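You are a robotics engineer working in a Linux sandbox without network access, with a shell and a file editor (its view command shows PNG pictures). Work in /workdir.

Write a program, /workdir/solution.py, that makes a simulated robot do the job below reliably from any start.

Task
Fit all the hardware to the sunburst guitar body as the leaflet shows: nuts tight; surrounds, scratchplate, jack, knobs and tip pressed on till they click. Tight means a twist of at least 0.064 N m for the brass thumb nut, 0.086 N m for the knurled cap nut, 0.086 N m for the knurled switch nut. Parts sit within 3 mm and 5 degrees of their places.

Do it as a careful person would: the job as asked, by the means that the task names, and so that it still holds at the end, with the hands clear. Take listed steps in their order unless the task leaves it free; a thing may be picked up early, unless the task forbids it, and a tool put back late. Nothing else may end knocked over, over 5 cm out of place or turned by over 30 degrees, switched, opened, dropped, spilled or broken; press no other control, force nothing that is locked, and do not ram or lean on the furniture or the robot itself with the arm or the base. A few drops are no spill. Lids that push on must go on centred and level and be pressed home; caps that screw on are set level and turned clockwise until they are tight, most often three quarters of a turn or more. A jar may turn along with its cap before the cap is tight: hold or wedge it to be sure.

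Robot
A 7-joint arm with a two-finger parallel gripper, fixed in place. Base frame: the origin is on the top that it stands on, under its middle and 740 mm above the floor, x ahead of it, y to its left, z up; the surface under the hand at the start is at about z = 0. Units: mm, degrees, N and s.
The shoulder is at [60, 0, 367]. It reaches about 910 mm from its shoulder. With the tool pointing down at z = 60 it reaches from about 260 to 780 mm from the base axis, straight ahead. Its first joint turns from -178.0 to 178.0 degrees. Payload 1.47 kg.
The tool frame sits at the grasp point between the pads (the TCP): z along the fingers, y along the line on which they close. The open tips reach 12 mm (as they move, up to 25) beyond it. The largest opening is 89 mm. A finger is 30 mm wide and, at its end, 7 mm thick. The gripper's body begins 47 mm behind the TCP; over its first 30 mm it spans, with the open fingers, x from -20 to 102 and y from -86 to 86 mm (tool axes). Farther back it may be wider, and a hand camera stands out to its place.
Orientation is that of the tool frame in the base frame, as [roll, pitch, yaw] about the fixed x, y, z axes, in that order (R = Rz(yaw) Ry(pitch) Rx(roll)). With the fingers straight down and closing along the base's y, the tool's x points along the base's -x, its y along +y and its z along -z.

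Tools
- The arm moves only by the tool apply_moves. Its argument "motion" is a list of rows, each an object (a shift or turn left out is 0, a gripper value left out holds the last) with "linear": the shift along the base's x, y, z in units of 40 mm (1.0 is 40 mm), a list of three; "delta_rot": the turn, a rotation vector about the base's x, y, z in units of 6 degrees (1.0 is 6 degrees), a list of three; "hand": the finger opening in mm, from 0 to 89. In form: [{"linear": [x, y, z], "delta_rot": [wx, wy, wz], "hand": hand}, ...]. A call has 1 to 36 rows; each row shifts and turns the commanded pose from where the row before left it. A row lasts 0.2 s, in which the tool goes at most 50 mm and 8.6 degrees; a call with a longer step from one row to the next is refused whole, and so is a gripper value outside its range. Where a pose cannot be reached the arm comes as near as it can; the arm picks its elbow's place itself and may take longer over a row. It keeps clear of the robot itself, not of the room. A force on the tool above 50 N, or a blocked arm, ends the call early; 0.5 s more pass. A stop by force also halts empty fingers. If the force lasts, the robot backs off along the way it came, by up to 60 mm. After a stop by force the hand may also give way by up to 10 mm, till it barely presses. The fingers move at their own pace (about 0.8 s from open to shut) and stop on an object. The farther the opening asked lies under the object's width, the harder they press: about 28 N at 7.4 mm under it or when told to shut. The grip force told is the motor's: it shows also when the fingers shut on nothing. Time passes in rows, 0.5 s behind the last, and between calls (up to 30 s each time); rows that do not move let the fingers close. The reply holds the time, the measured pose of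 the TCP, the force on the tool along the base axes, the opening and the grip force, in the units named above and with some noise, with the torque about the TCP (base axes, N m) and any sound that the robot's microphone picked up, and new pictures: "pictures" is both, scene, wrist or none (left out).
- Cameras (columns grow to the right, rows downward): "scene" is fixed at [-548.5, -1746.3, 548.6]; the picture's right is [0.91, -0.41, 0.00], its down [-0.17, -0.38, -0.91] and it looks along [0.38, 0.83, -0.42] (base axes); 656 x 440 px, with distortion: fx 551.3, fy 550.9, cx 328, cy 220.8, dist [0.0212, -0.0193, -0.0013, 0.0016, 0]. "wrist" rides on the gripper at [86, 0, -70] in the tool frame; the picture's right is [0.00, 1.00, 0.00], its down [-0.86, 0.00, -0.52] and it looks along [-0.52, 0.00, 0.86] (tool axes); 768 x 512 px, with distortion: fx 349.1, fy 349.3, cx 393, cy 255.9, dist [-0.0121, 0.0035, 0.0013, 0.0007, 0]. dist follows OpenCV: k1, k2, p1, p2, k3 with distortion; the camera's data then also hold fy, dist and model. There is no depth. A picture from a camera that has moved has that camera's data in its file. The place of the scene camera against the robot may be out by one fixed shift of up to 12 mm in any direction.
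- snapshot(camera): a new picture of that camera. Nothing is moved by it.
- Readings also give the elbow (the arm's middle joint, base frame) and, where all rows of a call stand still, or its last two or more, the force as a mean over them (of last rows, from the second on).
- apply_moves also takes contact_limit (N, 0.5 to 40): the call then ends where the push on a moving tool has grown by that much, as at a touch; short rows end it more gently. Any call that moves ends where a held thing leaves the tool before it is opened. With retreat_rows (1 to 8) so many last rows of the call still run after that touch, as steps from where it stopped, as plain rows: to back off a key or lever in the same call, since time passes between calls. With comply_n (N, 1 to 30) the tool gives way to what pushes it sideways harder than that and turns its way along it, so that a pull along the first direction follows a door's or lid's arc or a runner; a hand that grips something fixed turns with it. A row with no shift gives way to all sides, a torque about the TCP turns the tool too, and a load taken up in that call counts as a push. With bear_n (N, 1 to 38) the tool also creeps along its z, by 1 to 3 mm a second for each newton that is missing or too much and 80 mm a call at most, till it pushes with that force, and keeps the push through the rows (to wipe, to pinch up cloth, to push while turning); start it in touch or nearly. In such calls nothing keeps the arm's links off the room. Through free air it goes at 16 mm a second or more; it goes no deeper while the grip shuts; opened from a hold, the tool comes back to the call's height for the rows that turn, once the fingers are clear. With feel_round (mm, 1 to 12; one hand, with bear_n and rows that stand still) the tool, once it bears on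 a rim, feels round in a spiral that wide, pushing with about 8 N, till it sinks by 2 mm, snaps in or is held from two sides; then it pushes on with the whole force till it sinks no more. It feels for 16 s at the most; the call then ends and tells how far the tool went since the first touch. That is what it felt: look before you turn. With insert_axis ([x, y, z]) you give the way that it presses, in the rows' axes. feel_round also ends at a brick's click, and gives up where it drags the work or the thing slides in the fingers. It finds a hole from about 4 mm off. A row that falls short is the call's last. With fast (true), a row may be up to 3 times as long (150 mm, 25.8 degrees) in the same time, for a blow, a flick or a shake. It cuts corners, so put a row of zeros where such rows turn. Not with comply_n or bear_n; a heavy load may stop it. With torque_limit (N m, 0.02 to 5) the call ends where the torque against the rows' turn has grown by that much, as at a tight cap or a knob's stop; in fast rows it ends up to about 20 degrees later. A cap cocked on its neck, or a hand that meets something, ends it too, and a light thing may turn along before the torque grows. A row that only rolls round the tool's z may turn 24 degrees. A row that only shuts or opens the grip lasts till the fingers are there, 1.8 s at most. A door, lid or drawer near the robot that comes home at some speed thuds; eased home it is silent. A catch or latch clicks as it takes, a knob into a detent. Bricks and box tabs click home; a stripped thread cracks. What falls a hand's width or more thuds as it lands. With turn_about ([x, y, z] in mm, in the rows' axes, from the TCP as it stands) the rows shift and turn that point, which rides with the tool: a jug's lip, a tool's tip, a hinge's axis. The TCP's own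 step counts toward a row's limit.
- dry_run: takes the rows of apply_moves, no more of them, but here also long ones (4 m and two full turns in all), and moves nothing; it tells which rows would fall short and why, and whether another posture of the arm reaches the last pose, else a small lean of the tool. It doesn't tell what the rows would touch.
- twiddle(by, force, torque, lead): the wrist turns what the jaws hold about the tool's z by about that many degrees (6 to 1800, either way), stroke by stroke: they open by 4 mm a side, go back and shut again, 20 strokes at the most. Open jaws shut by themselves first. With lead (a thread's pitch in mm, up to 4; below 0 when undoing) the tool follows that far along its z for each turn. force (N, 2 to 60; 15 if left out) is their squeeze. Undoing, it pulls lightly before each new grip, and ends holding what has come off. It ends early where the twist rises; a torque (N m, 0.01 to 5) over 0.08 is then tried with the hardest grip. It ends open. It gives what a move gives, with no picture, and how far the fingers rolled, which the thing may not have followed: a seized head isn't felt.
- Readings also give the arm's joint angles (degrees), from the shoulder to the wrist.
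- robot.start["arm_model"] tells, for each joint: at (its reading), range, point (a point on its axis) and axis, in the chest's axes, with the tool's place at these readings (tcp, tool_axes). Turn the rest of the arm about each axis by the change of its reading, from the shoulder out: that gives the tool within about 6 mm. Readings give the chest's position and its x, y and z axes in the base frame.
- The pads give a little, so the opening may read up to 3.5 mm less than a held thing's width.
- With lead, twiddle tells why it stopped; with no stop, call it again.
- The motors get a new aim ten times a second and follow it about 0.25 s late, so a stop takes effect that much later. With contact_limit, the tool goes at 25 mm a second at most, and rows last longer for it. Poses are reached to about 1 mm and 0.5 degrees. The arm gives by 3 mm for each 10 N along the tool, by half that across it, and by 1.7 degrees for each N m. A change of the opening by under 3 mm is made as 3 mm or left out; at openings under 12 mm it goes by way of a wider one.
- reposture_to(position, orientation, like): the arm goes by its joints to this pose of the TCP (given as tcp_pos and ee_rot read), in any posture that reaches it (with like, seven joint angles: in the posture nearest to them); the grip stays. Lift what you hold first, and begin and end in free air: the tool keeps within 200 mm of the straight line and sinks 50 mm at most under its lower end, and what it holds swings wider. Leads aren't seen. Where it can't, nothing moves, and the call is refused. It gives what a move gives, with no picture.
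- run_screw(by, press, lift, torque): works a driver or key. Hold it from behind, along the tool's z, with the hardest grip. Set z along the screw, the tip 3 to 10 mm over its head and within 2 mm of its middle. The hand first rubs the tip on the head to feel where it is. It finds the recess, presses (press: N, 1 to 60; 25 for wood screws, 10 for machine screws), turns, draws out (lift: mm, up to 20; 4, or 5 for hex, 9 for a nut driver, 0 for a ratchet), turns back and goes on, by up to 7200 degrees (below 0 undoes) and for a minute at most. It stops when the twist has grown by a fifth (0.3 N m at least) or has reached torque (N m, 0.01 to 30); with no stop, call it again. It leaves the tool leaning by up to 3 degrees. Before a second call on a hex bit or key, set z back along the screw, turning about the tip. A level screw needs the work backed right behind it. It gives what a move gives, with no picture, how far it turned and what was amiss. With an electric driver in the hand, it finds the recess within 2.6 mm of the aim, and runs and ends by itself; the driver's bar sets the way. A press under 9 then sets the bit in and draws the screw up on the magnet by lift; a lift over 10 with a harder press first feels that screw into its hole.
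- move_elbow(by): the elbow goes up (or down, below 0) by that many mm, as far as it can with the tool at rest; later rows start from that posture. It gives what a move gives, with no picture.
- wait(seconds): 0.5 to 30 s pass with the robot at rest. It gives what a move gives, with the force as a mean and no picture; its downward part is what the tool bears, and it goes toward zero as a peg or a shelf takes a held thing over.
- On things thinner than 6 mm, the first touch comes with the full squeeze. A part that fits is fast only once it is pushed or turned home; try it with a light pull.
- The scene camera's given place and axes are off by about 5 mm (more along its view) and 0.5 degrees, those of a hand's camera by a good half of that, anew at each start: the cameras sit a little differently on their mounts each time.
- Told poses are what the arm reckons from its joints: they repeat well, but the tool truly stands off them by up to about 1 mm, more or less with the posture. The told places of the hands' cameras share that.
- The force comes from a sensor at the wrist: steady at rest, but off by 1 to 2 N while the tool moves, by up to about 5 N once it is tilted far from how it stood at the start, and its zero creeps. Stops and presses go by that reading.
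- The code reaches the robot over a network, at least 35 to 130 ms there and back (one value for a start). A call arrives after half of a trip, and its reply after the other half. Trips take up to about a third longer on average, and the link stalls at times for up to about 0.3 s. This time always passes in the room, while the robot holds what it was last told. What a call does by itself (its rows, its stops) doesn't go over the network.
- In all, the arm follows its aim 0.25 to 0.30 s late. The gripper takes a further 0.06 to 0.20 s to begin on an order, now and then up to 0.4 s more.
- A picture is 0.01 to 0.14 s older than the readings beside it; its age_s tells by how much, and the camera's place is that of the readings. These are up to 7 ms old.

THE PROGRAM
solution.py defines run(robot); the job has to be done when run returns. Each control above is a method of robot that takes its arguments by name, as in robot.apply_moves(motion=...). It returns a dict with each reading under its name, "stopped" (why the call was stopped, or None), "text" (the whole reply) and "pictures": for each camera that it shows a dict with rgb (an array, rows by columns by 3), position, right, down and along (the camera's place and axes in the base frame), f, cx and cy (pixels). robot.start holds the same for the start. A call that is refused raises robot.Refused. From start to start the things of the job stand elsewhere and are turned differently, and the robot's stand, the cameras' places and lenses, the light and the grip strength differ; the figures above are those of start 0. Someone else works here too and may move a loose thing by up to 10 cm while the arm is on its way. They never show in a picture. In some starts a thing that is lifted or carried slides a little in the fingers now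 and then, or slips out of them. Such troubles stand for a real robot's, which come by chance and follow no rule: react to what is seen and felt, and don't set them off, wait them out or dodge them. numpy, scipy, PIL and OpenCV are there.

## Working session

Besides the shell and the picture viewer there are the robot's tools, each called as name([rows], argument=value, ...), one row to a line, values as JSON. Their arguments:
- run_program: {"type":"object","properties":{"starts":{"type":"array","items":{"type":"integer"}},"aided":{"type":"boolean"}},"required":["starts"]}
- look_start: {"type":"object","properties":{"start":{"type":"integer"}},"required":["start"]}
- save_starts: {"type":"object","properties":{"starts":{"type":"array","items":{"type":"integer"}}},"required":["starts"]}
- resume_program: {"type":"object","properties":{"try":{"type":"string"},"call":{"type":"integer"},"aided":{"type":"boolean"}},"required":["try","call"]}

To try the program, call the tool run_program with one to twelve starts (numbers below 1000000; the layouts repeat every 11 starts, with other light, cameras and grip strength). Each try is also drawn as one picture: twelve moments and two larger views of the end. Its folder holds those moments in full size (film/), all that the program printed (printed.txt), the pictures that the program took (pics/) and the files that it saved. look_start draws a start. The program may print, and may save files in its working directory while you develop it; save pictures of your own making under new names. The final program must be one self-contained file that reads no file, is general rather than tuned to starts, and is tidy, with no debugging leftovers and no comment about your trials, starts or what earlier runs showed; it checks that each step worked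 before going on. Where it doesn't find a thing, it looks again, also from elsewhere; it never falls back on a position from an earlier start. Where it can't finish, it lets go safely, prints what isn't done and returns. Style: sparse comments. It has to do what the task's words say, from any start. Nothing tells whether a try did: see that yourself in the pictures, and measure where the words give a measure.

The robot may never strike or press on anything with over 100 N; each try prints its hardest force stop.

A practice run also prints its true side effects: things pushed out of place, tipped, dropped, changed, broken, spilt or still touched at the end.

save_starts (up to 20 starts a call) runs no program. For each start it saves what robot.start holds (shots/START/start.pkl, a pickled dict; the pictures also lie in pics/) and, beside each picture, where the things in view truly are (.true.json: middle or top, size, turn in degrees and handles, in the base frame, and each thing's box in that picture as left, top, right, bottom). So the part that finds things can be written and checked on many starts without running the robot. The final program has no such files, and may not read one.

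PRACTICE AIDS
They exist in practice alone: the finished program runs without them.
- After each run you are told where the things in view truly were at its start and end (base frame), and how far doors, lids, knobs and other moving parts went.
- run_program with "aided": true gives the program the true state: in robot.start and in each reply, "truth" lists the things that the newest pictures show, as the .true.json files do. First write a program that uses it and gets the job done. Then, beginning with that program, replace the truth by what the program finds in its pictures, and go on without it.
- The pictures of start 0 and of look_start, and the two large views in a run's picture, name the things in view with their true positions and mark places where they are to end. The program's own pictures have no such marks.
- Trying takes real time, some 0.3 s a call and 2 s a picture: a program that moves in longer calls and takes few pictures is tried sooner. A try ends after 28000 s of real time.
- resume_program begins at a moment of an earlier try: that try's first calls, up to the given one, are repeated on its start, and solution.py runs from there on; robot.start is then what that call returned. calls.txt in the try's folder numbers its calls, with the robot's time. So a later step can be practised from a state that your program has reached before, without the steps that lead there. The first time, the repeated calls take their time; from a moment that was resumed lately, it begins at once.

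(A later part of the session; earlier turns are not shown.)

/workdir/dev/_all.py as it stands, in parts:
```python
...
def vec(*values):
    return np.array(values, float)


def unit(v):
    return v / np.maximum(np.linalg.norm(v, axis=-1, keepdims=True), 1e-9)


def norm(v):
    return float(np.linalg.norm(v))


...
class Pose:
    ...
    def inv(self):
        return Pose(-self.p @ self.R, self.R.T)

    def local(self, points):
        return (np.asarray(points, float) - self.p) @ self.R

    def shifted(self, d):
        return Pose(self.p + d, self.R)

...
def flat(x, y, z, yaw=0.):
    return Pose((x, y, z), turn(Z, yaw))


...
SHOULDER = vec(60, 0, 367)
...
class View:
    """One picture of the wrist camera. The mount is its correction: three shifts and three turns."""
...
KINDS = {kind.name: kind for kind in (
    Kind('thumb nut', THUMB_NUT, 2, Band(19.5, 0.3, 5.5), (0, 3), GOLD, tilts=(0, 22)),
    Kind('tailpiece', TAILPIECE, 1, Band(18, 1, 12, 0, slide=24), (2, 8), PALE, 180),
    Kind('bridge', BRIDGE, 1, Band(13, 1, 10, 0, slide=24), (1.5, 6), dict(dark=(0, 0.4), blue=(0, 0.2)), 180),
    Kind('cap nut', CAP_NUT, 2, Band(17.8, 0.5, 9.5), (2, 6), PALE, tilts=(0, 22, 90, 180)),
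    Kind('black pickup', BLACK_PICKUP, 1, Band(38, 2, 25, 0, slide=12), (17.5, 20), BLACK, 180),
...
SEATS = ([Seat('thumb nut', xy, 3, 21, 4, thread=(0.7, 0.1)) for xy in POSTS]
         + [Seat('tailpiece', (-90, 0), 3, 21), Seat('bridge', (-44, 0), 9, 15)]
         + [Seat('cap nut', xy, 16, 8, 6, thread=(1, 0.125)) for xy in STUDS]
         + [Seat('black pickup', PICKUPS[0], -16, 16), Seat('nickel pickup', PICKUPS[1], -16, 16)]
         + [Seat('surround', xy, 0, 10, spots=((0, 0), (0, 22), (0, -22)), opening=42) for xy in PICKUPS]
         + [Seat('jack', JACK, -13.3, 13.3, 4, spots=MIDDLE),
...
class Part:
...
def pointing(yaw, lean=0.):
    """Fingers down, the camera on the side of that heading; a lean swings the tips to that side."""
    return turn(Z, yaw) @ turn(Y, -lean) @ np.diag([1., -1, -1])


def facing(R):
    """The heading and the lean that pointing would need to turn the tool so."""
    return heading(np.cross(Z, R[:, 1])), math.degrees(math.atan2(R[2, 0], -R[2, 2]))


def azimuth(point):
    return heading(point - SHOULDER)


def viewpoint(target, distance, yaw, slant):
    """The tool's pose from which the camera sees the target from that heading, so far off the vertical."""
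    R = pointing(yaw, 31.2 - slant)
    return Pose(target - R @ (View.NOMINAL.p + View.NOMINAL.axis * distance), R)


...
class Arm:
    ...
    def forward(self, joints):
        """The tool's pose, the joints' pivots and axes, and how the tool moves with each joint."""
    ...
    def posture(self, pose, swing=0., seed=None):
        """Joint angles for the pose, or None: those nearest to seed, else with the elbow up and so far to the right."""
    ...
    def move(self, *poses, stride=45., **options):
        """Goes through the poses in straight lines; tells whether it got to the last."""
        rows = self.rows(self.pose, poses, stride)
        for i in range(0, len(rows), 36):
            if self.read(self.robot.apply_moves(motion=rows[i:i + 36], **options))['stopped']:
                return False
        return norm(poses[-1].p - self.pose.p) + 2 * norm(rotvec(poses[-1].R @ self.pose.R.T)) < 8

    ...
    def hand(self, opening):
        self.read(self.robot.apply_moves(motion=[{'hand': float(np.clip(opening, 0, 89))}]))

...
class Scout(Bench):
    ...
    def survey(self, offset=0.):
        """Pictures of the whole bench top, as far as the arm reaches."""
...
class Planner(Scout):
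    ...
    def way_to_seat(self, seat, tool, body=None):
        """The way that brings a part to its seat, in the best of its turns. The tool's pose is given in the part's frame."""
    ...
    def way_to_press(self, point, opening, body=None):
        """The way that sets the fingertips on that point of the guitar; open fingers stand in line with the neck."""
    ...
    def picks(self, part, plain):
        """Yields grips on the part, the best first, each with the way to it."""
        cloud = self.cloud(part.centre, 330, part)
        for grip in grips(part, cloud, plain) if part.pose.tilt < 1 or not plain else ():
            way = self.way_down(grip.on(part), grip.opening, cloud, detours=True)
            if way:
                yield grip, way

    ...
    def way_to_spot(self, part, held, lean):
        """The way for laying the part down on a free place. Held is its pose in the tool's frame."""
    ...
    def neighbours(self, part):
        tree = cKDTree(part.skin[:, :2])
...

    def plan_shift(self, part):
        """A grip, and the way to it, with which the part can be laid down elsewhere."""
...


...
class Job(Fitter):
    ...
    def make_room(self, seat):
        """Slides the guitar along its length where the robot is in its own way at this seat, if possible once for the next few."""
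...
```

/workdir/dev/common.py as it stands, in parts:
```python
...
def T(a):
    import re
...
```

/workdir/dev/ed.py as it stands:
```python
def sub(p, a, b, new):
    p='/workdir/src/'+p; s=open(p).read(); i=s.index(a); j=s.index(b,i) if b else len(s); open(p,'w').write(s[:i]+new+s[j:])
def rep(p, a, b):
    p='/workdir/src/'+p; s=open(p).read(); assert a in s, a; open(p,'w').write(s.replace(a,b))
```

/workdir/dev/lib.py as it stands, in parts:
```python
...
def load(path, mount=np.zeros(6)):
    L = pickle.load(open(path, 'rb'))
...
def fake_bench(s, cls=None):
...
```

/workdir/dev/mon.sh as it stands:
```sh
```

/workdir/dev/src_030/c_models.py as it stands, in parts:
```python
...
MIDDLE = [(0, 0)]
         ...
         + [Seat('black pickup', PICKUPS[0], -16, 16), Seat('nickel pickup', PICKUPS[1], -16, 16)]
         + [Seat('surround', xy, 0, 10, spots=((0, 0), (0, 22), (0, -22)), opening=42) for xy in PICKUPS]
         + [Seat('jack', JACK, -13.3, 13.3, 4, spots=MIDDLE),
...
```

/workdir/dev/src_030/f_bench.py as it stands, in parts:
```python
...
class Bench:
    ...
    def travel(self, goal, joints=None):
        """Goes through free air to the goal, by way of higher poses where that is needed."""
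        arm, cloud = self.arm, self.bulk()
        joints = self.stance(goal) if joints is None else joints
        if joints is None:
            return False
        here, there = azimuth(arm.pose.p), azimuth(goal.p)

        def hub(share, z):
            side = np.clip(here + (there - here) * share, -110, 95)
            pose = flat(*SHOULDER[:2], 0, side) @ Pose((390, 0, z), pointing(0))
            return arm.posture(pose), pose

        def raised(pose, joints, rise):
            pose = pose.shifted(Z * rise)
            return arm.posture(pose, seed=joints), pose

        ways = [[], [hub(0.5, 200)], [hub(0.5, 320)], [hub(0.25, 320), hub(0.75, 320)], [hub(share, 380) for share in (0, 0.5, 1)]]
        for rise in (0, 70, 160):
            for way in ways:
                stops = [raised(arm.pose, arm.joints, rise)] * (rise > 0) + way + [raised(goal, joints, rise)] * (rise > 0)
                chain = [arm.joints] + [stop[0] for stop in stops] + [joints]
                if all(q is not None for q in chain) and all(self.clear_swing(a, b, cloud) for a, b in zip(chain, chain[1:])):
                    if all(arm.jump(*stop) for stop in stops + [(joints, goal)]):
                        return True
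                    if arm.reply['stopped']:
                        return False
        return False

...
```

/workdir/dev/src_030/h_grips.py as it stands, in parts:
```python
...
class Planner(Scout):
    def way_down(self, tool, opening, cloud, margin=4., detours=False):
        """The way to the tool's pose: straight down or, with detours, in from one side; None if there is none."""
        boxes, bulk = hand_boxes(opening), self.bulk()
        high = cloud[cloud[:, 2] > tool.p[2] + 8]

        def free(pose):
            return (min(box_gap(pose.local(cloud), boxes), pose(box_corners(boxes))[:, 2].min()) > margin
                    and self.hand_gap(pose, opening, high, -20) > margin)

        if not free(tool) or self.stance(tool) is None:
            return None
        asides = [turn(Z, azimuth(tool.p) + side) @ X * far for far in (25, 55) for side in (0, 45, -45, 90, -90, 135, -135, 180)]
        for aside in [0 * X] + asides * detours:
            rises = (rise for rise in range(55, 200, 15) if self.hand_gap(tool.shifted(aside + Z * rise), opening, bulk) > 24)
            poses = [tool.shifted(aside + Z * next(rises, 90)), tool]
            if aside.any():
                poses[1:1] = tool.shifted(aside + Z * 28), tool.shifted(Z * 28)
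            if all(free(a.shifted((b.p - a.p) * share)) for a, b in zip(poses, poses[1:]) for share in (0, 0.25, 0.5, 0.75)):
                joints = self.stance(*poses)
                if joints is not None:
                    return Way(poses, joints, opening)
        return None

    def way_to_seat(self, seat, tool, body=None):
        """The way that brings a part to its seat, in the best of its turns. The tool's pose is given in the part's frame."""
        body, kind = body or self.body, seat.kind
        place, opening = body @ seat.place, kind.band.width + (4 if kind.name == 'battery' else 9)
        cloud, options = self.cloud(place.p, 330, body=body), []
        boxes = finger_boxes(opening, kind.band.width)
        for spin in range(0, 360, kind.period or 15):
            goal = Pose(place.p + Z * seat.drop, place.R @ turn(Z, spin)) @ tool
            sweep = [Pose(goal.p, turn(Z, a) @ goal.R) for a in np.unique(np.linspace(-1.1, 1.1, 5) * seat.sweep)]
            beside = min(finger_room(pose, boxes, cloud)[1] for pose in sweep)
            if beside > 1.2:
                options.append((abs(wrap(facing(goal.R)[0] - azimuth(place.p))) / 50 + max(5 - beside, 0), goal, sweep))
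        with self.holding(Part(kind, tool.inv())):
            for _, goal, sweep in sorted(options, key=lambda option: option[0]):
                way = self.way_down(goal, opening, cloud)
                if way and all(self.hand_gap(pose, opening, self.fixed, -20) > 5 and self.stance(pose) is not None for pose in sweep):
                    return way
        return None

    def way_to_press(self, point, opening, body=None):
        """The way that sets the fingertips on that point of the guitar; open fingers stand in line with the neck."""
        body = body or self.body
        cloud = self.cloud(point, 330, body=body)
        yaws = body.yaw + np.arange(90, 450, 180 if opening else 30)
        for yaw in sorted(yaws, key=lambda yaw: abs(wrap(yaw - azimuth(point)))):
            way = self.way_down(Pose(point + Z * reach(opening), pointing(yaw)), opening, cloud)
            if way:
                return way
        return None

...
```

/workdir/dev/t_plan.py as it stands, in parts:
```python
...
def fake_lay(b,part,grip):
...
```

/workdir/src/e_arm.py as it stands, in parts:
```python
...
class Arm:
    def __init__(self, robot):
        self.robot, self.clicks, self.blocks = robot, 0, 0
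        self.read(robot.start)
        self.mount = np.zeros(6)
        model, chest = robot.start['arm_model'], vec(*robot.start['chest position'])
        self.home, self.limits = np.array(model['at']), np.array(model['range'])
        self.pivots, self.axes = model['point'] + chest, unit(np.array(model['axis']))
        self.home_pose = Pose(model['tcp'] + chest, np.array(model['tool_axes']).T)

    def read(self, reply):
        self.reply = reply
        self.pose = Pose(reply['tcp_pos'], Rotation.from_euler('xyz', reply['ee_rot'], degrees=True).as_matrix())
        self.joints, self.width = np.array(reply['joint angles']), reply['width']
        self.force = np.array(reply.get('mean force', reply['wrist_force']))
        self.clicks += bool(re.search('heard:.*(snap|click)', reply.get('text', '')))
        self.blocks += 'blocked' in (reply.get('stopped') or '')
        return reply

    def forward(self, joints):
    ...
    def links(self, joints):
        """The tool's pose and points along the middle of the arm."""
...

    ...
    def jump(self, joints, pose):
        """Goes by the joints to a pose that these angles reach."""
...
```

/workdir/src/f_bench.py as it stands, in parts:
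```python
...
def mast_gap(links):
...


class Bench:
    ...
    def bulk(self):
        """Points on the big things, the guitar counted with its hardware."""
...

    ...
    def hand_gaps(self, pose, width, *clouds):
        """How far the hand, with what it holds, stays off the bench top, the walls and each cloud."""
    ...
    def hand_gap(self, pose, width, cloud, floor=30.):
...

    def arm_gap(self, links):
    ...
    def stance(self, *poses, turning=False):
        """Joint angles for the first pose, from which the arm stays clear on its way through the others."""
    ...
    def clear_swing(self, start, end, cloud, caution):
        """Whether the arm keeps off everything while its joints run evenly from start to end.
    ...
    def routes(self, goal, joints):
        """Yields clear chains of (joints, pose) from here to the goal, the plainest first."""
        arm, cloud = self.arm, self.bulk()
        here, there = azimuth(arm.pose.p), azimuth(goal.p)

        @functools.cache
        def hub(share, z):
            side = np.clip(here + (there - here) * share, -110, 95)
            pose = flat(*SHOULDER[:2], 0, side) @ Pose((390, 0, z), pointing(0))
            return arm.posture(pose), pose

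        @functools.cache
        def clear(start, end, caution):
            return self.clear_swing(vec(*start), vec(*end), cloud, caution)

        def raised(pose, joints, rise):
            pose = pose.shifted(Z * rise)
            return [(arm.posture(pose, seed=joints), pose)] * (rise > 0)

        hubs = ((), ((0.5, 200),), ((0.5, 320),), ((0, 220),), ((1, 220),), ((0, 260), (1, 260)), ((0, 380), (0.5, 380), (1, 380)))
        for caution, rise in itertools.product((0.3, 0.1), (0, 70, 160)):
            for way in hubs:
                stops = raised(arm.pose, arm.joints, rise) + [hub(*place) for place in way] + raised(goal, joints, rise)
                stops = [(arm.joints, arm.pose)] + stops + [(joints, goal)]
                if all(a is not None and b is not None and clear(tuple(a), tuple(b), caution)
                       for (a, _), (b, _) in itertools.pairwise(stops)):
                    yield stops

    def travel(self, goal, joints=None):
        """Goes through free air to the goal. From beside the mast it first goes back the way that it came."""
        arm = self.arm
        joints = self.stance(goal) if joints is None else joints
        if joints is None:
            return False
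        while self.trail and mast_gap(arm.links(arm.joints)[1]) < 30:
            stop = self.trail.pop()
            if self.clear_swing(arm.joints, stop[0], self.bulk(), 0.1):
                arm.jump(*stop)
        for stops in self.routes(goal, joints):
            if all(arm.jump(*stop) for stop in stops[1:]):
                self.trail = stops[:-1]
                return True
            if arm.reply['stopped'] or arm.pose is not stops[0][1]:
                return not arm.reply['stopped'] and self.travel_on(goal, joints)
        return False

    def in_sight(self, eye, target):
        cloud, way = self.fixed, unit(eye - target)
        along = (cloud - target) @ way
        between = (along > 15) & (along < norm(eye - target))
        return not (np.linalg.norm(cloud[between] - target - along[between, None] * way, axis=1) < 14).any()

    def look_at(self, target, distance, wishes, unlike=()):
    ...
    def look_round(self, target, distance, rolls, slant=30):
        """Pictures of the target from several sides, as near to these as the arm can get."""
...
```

```bash
cd /workdir && python3 - <<'E'
exec(open('dev/ed.py').read())
f='f_bench.py'
rep(f,'''                stops = [(arm.joints, arm.pose)] + stops + [(joints, goal)]
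                if all(a is not None and b is not None and clear(tuple(a), tuple(b), caution)
                       for (a, _), (b, _) in itertools.pairwise(stops)):
                    yield stops
''','''                chain = [arm.joints] + [stop[0] for stop in stops] + [joints]
                if all(q is not None for q in chain) and all(clear(tuple(a), tuple(b), caution) for a, b in zip(chain, chain[1:])):
                    yield stops + [(joints, goal)]
''')
sub(f,'        while self.trail and','    def in_sight','''        while self.trail and mast_gap(arm.links(arm.joints)[1]) < 30:
            stop, cloud = self.trail.pop(), self.bulk()
            if self.hand_gap(stop[1], arm.width, cloud) > 15 and self.clear_swing(arm.joints, stop[0], cloud, 0.1):
                arm.jump(*stop)
        self.trail, stalls = [], arm.stalls
        for stops in self.routes(goal, joints):
            for stop in stops:
                here = arm.joints, arm.pose
                if not arm.jump(*stop):
                    break
                self.trail.append(here)
            else:
                return True
            if arm.stalls > stalls:
                break
        return False

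''')
rep('e_arm.py','self.robot, self.clicks, self.blocks = robot, 0, 0','self.robot, self.clicks, self.blocks, self.stalls = robot, 0, 0, 0')
rep('e_arm.py',"        self.blocks += 'blocked' in (reply.get('stopped') or '')\n","        self.blocks += 'blocked' in (reply.get('stopped') or '')\n        self.stalls += bool(reply.get('stopped'))\n")
f='h_grips.py'
rep(f,'def way_down(self, tool, opening, cloud, margin=4., detours=False):','def way_down(self, tool, opening, cloud, margin=4., detours=False, turning=False):')
rep(f,'joints = self.stance(*poses)\n','joints = self.stance(*poses, turning=turning)\n')
rep(f,'way = self.way_down(goal, opening, cloud)\n                if way and all','way = self.way_down(goal, opening, cloud, turning=bool(seat.thread))\n                if way and all')
rep(f,'''yaws = body.yaw + np.arange(90, 450, 180 if opening else 30)''','''yaws = body.yaw + np.arange(0, 360, 180 if opening else 30)''')
rep(f,'open fingers stand in line with the neck','open fingers stand across the guitar')
rep('c_models.py',"spots=((0, 0), (0, 22), (0, -22)), opening=42)","spots=MIDDLE, opening=75)")
E
cat dev/t_plan.py dev/t_room.py
```

```text
exec(open('/workdir/dev/lib.py').read())
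import sys
cv2.setNumThreads(1)
def fake_lay(b,part,grip):
    w=b.way_to_spot(part,grip.tool.inv(),grip.lean); P=w.goal@grip.tool.inv()
    t=P.tilt; t=0 if t<45 else 90 if t<135 else 180
    c=P(part.shape.centre); R=turn(Z,P.yaw) if part.kind.period else turn(Z,heading(P.axis))@turn(Y,t)
    part.pose=Pose(c-R@part.shape.centre,R); part.pose=part.pose.shifted(-Z*part.foot)
    return b.frame.local(part.centre)[:2].round()
for s in map(int,sys.argv[1:]):
    b=fake_bench(s); o=[]; t00=time.time()
    for seat in SEATS:
        part=[p for p in b.loose if p.kind is seat.kind][0]
        for k in range(4):
            t0=time.time(); riders=b.riders(part)
            r=None if riders else next(b.picks(part,True),None)
            if r:
                if r[0].cost>-2 or len(r[1].poses)>2: o.append(f'{seat.kind.name} c{r[0].cost:.1f} b{r[0].bite:.1f} n{len(r[1].poses)}')
                break
            for m in riders or [part]+b.neighbours(part):
                r=b.plan_shift(m)
                if r: break
            if not r: o.append(f'{seat.kind.name} NONE {b.frame.local(part.centre).round()}'); break
            tt=m.pose.tilt; l=facing((m.pose@r[0].tool).R)[1]; sk=f'sk{r[0].skew} ' if r[0].skew else ''
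            o.append(f"{'' if m is part else '['+seat.kind.name+'] '}{m.kind.name} t{tt:.0f} {sk}{l:.0f}>{r[0].lean:.0f} c{r[0].cost:.0f} b{r[0].bite:.1f} {fake_lay(b,m,r[0]).size*''} {time.time()-t0:.0f}s")
        b.loose.remove(part); b.fitted.append(seat)
    print(s,f'{time.time()-t00:.0f}s',' | '.join(o),flush=True)
exec(open('/workdir/dev/lib.py').read())
import sys
cv2.setNumThreads(1)
for s in map(int,sys.argv[1:]):
    b=fake_bench(s,Job); o=[]; t0=time.time()
    b.go=lambda w:0; b.sight=lambda *a:0; b.spot_guitar=lambda:0; b.shift=lambda *p:(o.append('SHIFT '+p[0].kind.name),b.loose.remove(p[0]))
    def hand(w): b.arm.width=max(w,18)
    b.arm.hand=hand
    def desc(w,g): b.arm.pose=g; return 0
    def mv(*p,**k): b.arm.pose=p[-1]
    b.descend=desc; b.arm.haul=lambda s:mv(b.arm.pose.shifted(s)); b.arm.move=mv
    for seat in SEATS:
        d=b.dragged
        try: b.make_room(seat)
        except Setback as e: o.append(str(e))
        if d!=b.dragged: o.append(f'{seat.kind.name} {b.dragged:.0f}')
        b.loose=[p for p in b.loose if p not in [p for p in b.loose if p.kind is seat.kind][:1]]; b.fitted.append(seat)
    print(s,f'{time.time()-t0:.0f}s',' | '.join(o),flush=True)
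```

```bash
cd /workdir && cat > dev/t_travel.py <<'E'
exec(open('/workdir/dev/t_plan.py').read().split('for s in map')[0])
for s in map(int,sys.argv[1:]):
    b=fake_bench(s,Job); a=b.arm; o=[]; t00=time.time(); a.width=89
    a.hand=lambda w:setattr(a,'width',max(w,18))
    class V_:
        def __init__(s): s.pose=a.pose@View.NOMINAL
    a.look=V_
    b.sight=lambda *a:0; b.spot_guitar=lambda:0
    def go(w,what=''):
        if not b.travel(w.top,w.joints): o.append(f'BARRED {what}'); a.jump(w.joints,w.top)
        elif abs(w.joints[2])>20: o.append(f'{what}~{w.joints[2]:.0f}')
    b.go=go
    def desc(w,g): a.move(g); return 0
    b.descend=desc; a.haul=lambda s:a.move(a.pose.shifted(s))
    def shift(*parts):
        for m in parts:
            r=b.plan_shift(m)
            if r: break
        else: o.append(f'NONE {parts[0].kind.name} {b.frame.local(parts[0].centre).round()}'); raise Setback
        a.hand(r[0].opening); go(r[1],'S'+m.kind.name); tt=m.pose.tilt; l=facing((m.pose@r[0].tool).R)[1]
        w=b.way_to_spot(m,r[0].tool.inv(),r[0].lean); b.held=Part(m.kind,r[0].tool.inv()); go(w,'spot'); b.held=None
        fake_lay(b,m,r[0]); o.append(f"{m.kind.name} t{tt:.0f} {f'sk{r[0].skew} ' if r[0].skew else ''}{l:.0f}>{r[0].lean:.0f}")
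    b.shift=shift
    n=len(b.survey()); o.append(f'survey {n}')
    for seat in SEATS:
      try:
        d=b.dragged; b.make_room(seat)
        if d!=b.dragged: o.append(f'DRAG {seat.kind.name} {b.dragged:.0f}')
        part=[p for p in b.loose if p.kind is seat.kind][0]
        for k in range(4):
            a.hand(89); n=len(b.look_round(part.centre,165,(-60,0,60)))
            if n<3: o.append(f'{part.kind.name} views {n}')
            riders=b.riders(part); on=None
            for g,w in itertools.islice(() if riders else b.picks(part,True),12):
                on=b.way_to_seat(seat,g.tool)
                if on: break
            if on: break
            shift(*riders or [part]+b.neighbours(part))
        else: o.append(f'NOWAY {part.kind.name}'); raise Setback
        a.hand(g.opening); go(w,part.kind.name); b.held=Part(part.kind,g.tool.inv()); go(on,'seat '+part.kind.name); b.held=None
        for sp in seat.spots:
            w=b.way_to_press(b.body(sp),seat.opening)
            if not w: o.append(f'NOPRESS {part.kind.name}')
            else: a.hand(seat.opening); go(w,'press')
      except Setback as e: o.append(str(e))
      b.loose=[p for p in b.loose if p not in [p for p in b.loose if p.kind is seat.kind][:1]]; b.fitted.append(seat)
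    print(s,f'{time.time()-t00:.0f}s',' | '.join(o),flush=True)
E
export OMP_NUM_THREADS=1; (timeout 560 python3 dev/t_travel.py 0 1 2 3 4 5 > /tmp/a.txt 2>&1 &  timeout 560 python3 dev/t_travel.py 10 7 6 8 9 > /tmp/b.txt 2>&1; wait); cat /tmp/a.txt /tmp/b.txt
```

```text
0 214s survey 25 | BARRED seat thumb nut | tailpiece views 0 | BARRED tailpiece | DRAG battery -110 | gold knob t0 0>0 | NOPRESS scratchplate | switch nut t23 -23>0 | DRAG gold knob -0 | black knob t0 -10>-10 | tip t88 -8>70
10 84s survey 21 | thumb nut t0 -10>-10 | Sthumb nut~59 | thumb nut t23 13>-10 | BARRED bridge | Sblack pickup~72 | BARRED spot | black pickup t0 -10>-10 | DRAG nickel pickup -40 | nickel pickup~52 | surround~71 | DRAG jack -0 | seat jack~70 | press~67 | DRAG battery -110 | DRAG gold knob 0 | Sgold knob~23 | gold knob t84 4>4 | gold knob t90 65>-25 | BARRED seat black knob | press~85 | BARRED seat black knob | press~101
7 24s survey 25 | tailpiece t0 sk24 -10>-10 | bridge t0 -20>-20 | surround t0 0>0 | DRAG battery -60 | NOPRESS scratchplate | gold knob t19 9>-10 | Sgold knob~47 | gold knob t88 -13>70 | tip t90 70>-10
6 26s survey 24 | thumb nut t23 -23>0 | bridge t0 -10>-10 | Scap nut~-123 | cap nut t27 17>-10 | surround~50 | surround~54 | DRAG battery -110 | DRAG gold knob 0 | black knob t75 1>70 | tip t93 -8>70
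8 46s survey 24 | thumb nut t21 -21>0 | tailpiece t0 0>0 | Scap nut~-31 | cap nut t28 18>-10 | surround~48 | surround~47 | DRAG battery -110 | BARRED spot | battery t0 sk24 50>50 | DRAG gold knob 0 | gold knob t0 0>0 | BARRED Sblack knob | black knob t0 60>60 | tip t88 -13>-13 | tip t90 -5>70
9 234s survey 22 | thumb nut t21 -21>0 | BARRED seat thumb nut | cap nut t0 -10>-10 | black pickup~54 | Ssurround~48 | surround t0 0>0 | nickel pickup t0 0>0 | DRAG nickel pickup -90 | DRAG jack 0 | DRAG battery -160 | tip t87 -17>70 | scratchplate t0 sk36 0>0 | DRAG gold knob -30 | gold knob t180 -20>70 | Sgold knob~-30 | gold knob t90 -20>70 | gold knob t90 40>-34 | BARRED spot | black knob t180 70>-20 | black knob t90 -10>70 | BARRED seat black knob | press~90 | Sblack knob~-68 | black knob t20 10>-10 | BARRED seat black knob | press~120 | tip views 0 | BARRED tip
```

```bash
cd /workdir && python3 - <<'E'
s=open('dev/t_travel.py').read()
s=s.replace("if not b.travel(w.top,w.joints): o.append(f'BARRED {what}');","if not b.travel(w.top,w.joints): pickle.dump((a.joints,w.joints,a.width,b.held and (b.held.kind.name,b.held.pose.p,b.held.pose.R),b.body.p,what),open(f'/tmp/bar{s}_{len(o)}.pkl','wb')); o.append(f'BARRED {what}');")
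s=s.replace("n=len(b.survey()); o.append(f'survey {n}')","n=len(b.survey()) if os.environ.get('SV') else 0; b.travel(viewpoint(b.body.p,300,azimuth(b.body.p),20))")
s=s.replace("    for seat in SEATS:","    for seat in SEATS[:int(os.environ.get('N',20))]:")
open('dev/t_travel.py','w').write(s)
E
cat > dev/t_bar.py <<'E'
exec(open('/workdir/dev/lib.py').read())
for f in sorted(glob.glob('/tmp/bar*.pkl')):
    s=int(f[8:].split('_')[0]); b=fake_bench(s,Job); a=b.arm
    q0,q1,a.width,h,b.body.p,what=pickle.load(open(f,'rb')); b.held=h and Part(KINDS[h[0]],Pose(*h[1:])); a.joints=q0; a.pose=a.forward(q0)[0]; g=a.forward(q1)[0]
    t=time.time(); r=next(b.routes(g,q1),None)
    print(s,what,q0.round(),q1.round(),b.frame.local(a.pose.p).round(),b.frame.local(g.p).round(),'OK' if r else 'no',f'{time.time()-t:.1f}s')
    if r: continue
    for q,p in ((q0,a.pose),(q1,g)):
        P=flat(*SHOULDER[:2],0,np.clip(azimuth(p.p),-110,95))@Pose((390,0,260),pointing(0)); qh=a.posture(P)
        st=[a.links(j) for j in np.linspace(q,qh,7)]; path=vec(*[x[0].p for x in st])
        if b.clear_swing(q,qh,b.bulk(),.1): continue
        print('   off',np.linalg.norm(np.cross(path-path[0],unit(path[-1]-path[0])),axis=1).max().round(),'z',path[:,2].round())
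        print('  ',vec(*[(*b.hand_gaps(x,a.width,b.bulk(),b.frame(EASEL)),b.arm_gap(l)) for x,l in st]).round().T[1:].tolist())
E
export OMP_NUM_THREADS=1; rm -f /tmp/bar*; (N=2 timeout 560 python3 dev/t_travel.py 0 9 > /tmp/a.txt 2>&1 &  timeout 560 python3 dev/t_travel.py 10 8 > /tmp/b.txt 2>&1; wait); python3 dev/t_bar.py
```

```text
0 seat thumb nut [-62.   7.  -0. 160.   0.  14.  28.] [-77.  28. 100. 162. -53.  36.  41.] [ 399. -123.   91.] [-44. -37. 133.] no 0.7s
   off 54.0 z [133. 105.  98. 112. 147. 198. 260.]
   [[277.0, 270.0, 254.0, 232.0, 209.0, 196.0, 194.0], [32.0, 3.0, -3.0, 10.0, 41.0, 94.0, 99.0], [99.0, 99.0, 99.0, 99.0, 99.0, 99.0, 99.0], [103.0, 121.0, 139.0, 144.0, 140.0, 130.0, 135.0]]
10 seat black knob [ 10.  20.   0. 140.  -0.  20.  -5.] [ 28.  28.  80. 149. -49.  37.  29.] [451.  99.  84.] [-122. -112.  132.] no 0.7s
   off 79.0 z [132. 112. 113. 134. 168. 211. 260.]
   [[285.0, 295.0, 305.0, 293.0, 266.0, 249.0, 240.0], [28.0, 6.0, 7.0, 27.0, 61.0, 151.0, 159.0], [99.0, 99.0, 99.0, 99.0, 99.0, 99.0, 99.0], [52.0, 61.0, 64.0, 54.0, 43.0, 42.0, 52.0]]
10 seat black knob [ 32.  23.   0. 133.  -0.  23.   2.] [  6.  28.  96. 159. -52.  36.  44.] [310. 194.  84.] [ -68. -122.  132.] no 0.6s
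   off 86.0 z [132. 106. 101. 117. 152. 202. 260.]
   [[336.0, 341.0, 328.0, 296.0, 266.0, 247.0, 240.0], [28.0, 1.0, -3.0, 11.0, 45.0, 95.0, 159.0], [99.0, 99.0, 99.0, 99.0, 99.0, 99.0, 99.0], [30.0, 49.0, 65.0, 64.0, 50.0, 44.0, 52.0]]
10 bridge [ 25.  32.  12. 129.  58.  -2. -71.] [ 31.  31.   0. 113.  -0.  37. 118.] [340. 254.  71.] [339. 280. 116.] no 0.4s
   off 60.0 z [ 71. 112. 149. 182. 210. 236. 260.]
   [[25.0, 14.0, 16.0, 29.0, 49.0, 76.0, 108.0], [53.0, 37.0, 36.0, 34.0, 53.0, 84.0, 99.0], [53.0, 37.0, 36.0, 34.0, 53.0, 84.0, 99.0], [107.0, 122.0, 118.0, 120.0, 128.0, 135.0, 132.0]]
10 spot [ 50.  39.  89. 141. -48.  62.  22.] [-23.   1. -42. 165. -32.  17. -57.] [-135. -258.  166.] [ 472. -346.   96.] no 0.3s
   off 92.0 z [166. 129. 118. 128. 158. 203. 260.]
   [[247.0, 263.0, 274.0, 277.0, 286.0, 286.0, 240.0], [31.0, -9.0, -2.0, -4.0, 24.0, 73.0, 159.0], [99.0, 99.0, 99.0, 99.0, 99.0, 99.0, 99.0], [-17.0, -5.0, 5.0, 11.0, 14.0, 25.0, 52.0]]
8 Sblack knob [ 19.  26.  11. 127.  71.  13.  74.] [  19.   43.    1.  106.   89.   54. -143.] [300. 212. 115.] [270. 307. 119.] no 0.8s
   off 52.0 z [115. 151. 180. 205. 225. 242. 260.]
   [[112.0, 98.0, 100.0, 116.0, 115.0, 128.0, 159.0], [43.0, 34.0, 39.0, 65.0, 95.0, 99.0, 99.0], [43.0, 34.0, 39.0, 65.0, 95.0, 99.0, 99.0], [146.0, 144.0, 142.0, 140.0, 139.0, 134.0, 131.0]]
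   off 43.0 z [119. 149. 175. 197. 218. 238. 260.]
   [[9.0, 14.0, 31.0, 59.0, 95.0, 133.0, 154.0], [11.0, -2.0, 4.0, 38.0, 71.0, 114.0, 99.0], [11.0, -2.0, 4.0, 38.0, 71.0, 114.0, 99.0], [80.0, 108.0, 133.0, 140.0, 140.0, 137.0, 136.0]]
8 spot [  21.   31.    8.  116.  114.   24. -142.] [  13.   49.   -2.   94.   53.   69. -143.] [298. 293. 145.] [324. 226.  85.] no 0.6s
   off 71.0 z [145. 184. 213. 231. 241. 249. 260.]
   [[24.0, 22.0, 28.0, 48.0, 83.0, 124.0, 156.0], [27.0, 7.0, -5.0, 27.0, 72.0, 122.0, 99.0], [27.0, 7.0, -5.0, 27.0, 72.0, 122.0, 99.0], [146.0, 144.0, 142.0, 141.0, 139.0, 135.0, 133.0]]
   off 10.0 z [ 85. 120. 154. 185. 213. 238. 260.]
   [[62.0, 64.0, 68.0, 84.0, 110.0, 143.0, 162.0], [51.0, 43.0, 57.0, 85.0, 107.0, 99.0, 99.0], [51.0, 43.0, 57.0, 85.0, 107.0, 99.0, 99.0], [66.0, 99.0, 125.0, 137.0, 141.0, 138.0, 130.0]]
9 seat thumb nut [-43.   6.  -0. 165.   0.   9.   2.] [-21.  28. 100. 162. -53.  36.  37.] [ 450. -230.   81.] [-44. -37. 133.] no 0.6s
   off 54.0 z [133. 105.  98. 113. 148. 199. 260.]
   [[282.0, 275.0, 259.0, 237.0, 218.0, 209.0, 212.0], [32.0, 2.0, -3.0, 8.0, 42.0, 95.0, 99.0], [99.0, 99.0, 99.0, 99.0, 99.0, 99.0, 99.0], [104.0, 120.0, 127.0, 114.0, 85.0, 68.0, 67.0]]
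```

```bash
cd /workdir; ls; ls src dev; wc -l src/*.py; pkill -f mon.sh; free -m
```

```text
dev
pics
runs
shots
solution.py
src
start0
dev:
_all.py
ba.py
base.py
build.py
cal0.pkl
cal1.pkl
cal10.pkl
cal2.pkl
cal3.pkl
cal4.pkl
cal5.pkl
cal6.pkl
cal7.pkl
cal8.pkl
cal9.pkl
cam.py
common.py
ed.py
found0.pkl
found1.pkl
found10.pkl
found2.pkl
found3.pkl
found4.pkl
found5.pkl
found6.pkl
found7.pkl
found8.pkl
found9.pkl
g2.pkl
guitar_fit.py
hooks.py
lib.py
mktruth.py
mon.sh
mon.txt
reach.pkl
sh.sh
src_030
t_bar.py
t_plan.py
t_room.py
t_stock.py
t_travel.py
t_why.py
truth.pkl
truths.py
v1.py
v2.py
v3.py
v4.py
v5.py
v6.py
v7.py
x1.py
x10.py
x11.py
x2.py
x3.py
x4.py
x5.py
x6.py
x7.py
x8.py
x9.py

src:
a_geom.py
b_vision.py
c_models.py
d_find.py
d_search.py
e_arm.py
f_bench.py
g_scout.py
h_grips.py
i_hand.py
j_job.py
  245 src/a_geom.py
  149 src/b_vision.py
  133 src/c_models.py
   70 src/d_find.py
  218 src/d_search.py
  177 src/e_arm.py
  210 src/f_bench.py
  156 src/g_scout.py
  203 src/h_grips.py
  117 src/i_hand.py
  259 src/j_job.py
 1937 total
               total        used        free      shared  buff/cache   available
Mem:            3984         282        3785          13          82        3702
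Swap:              0           0           0
```

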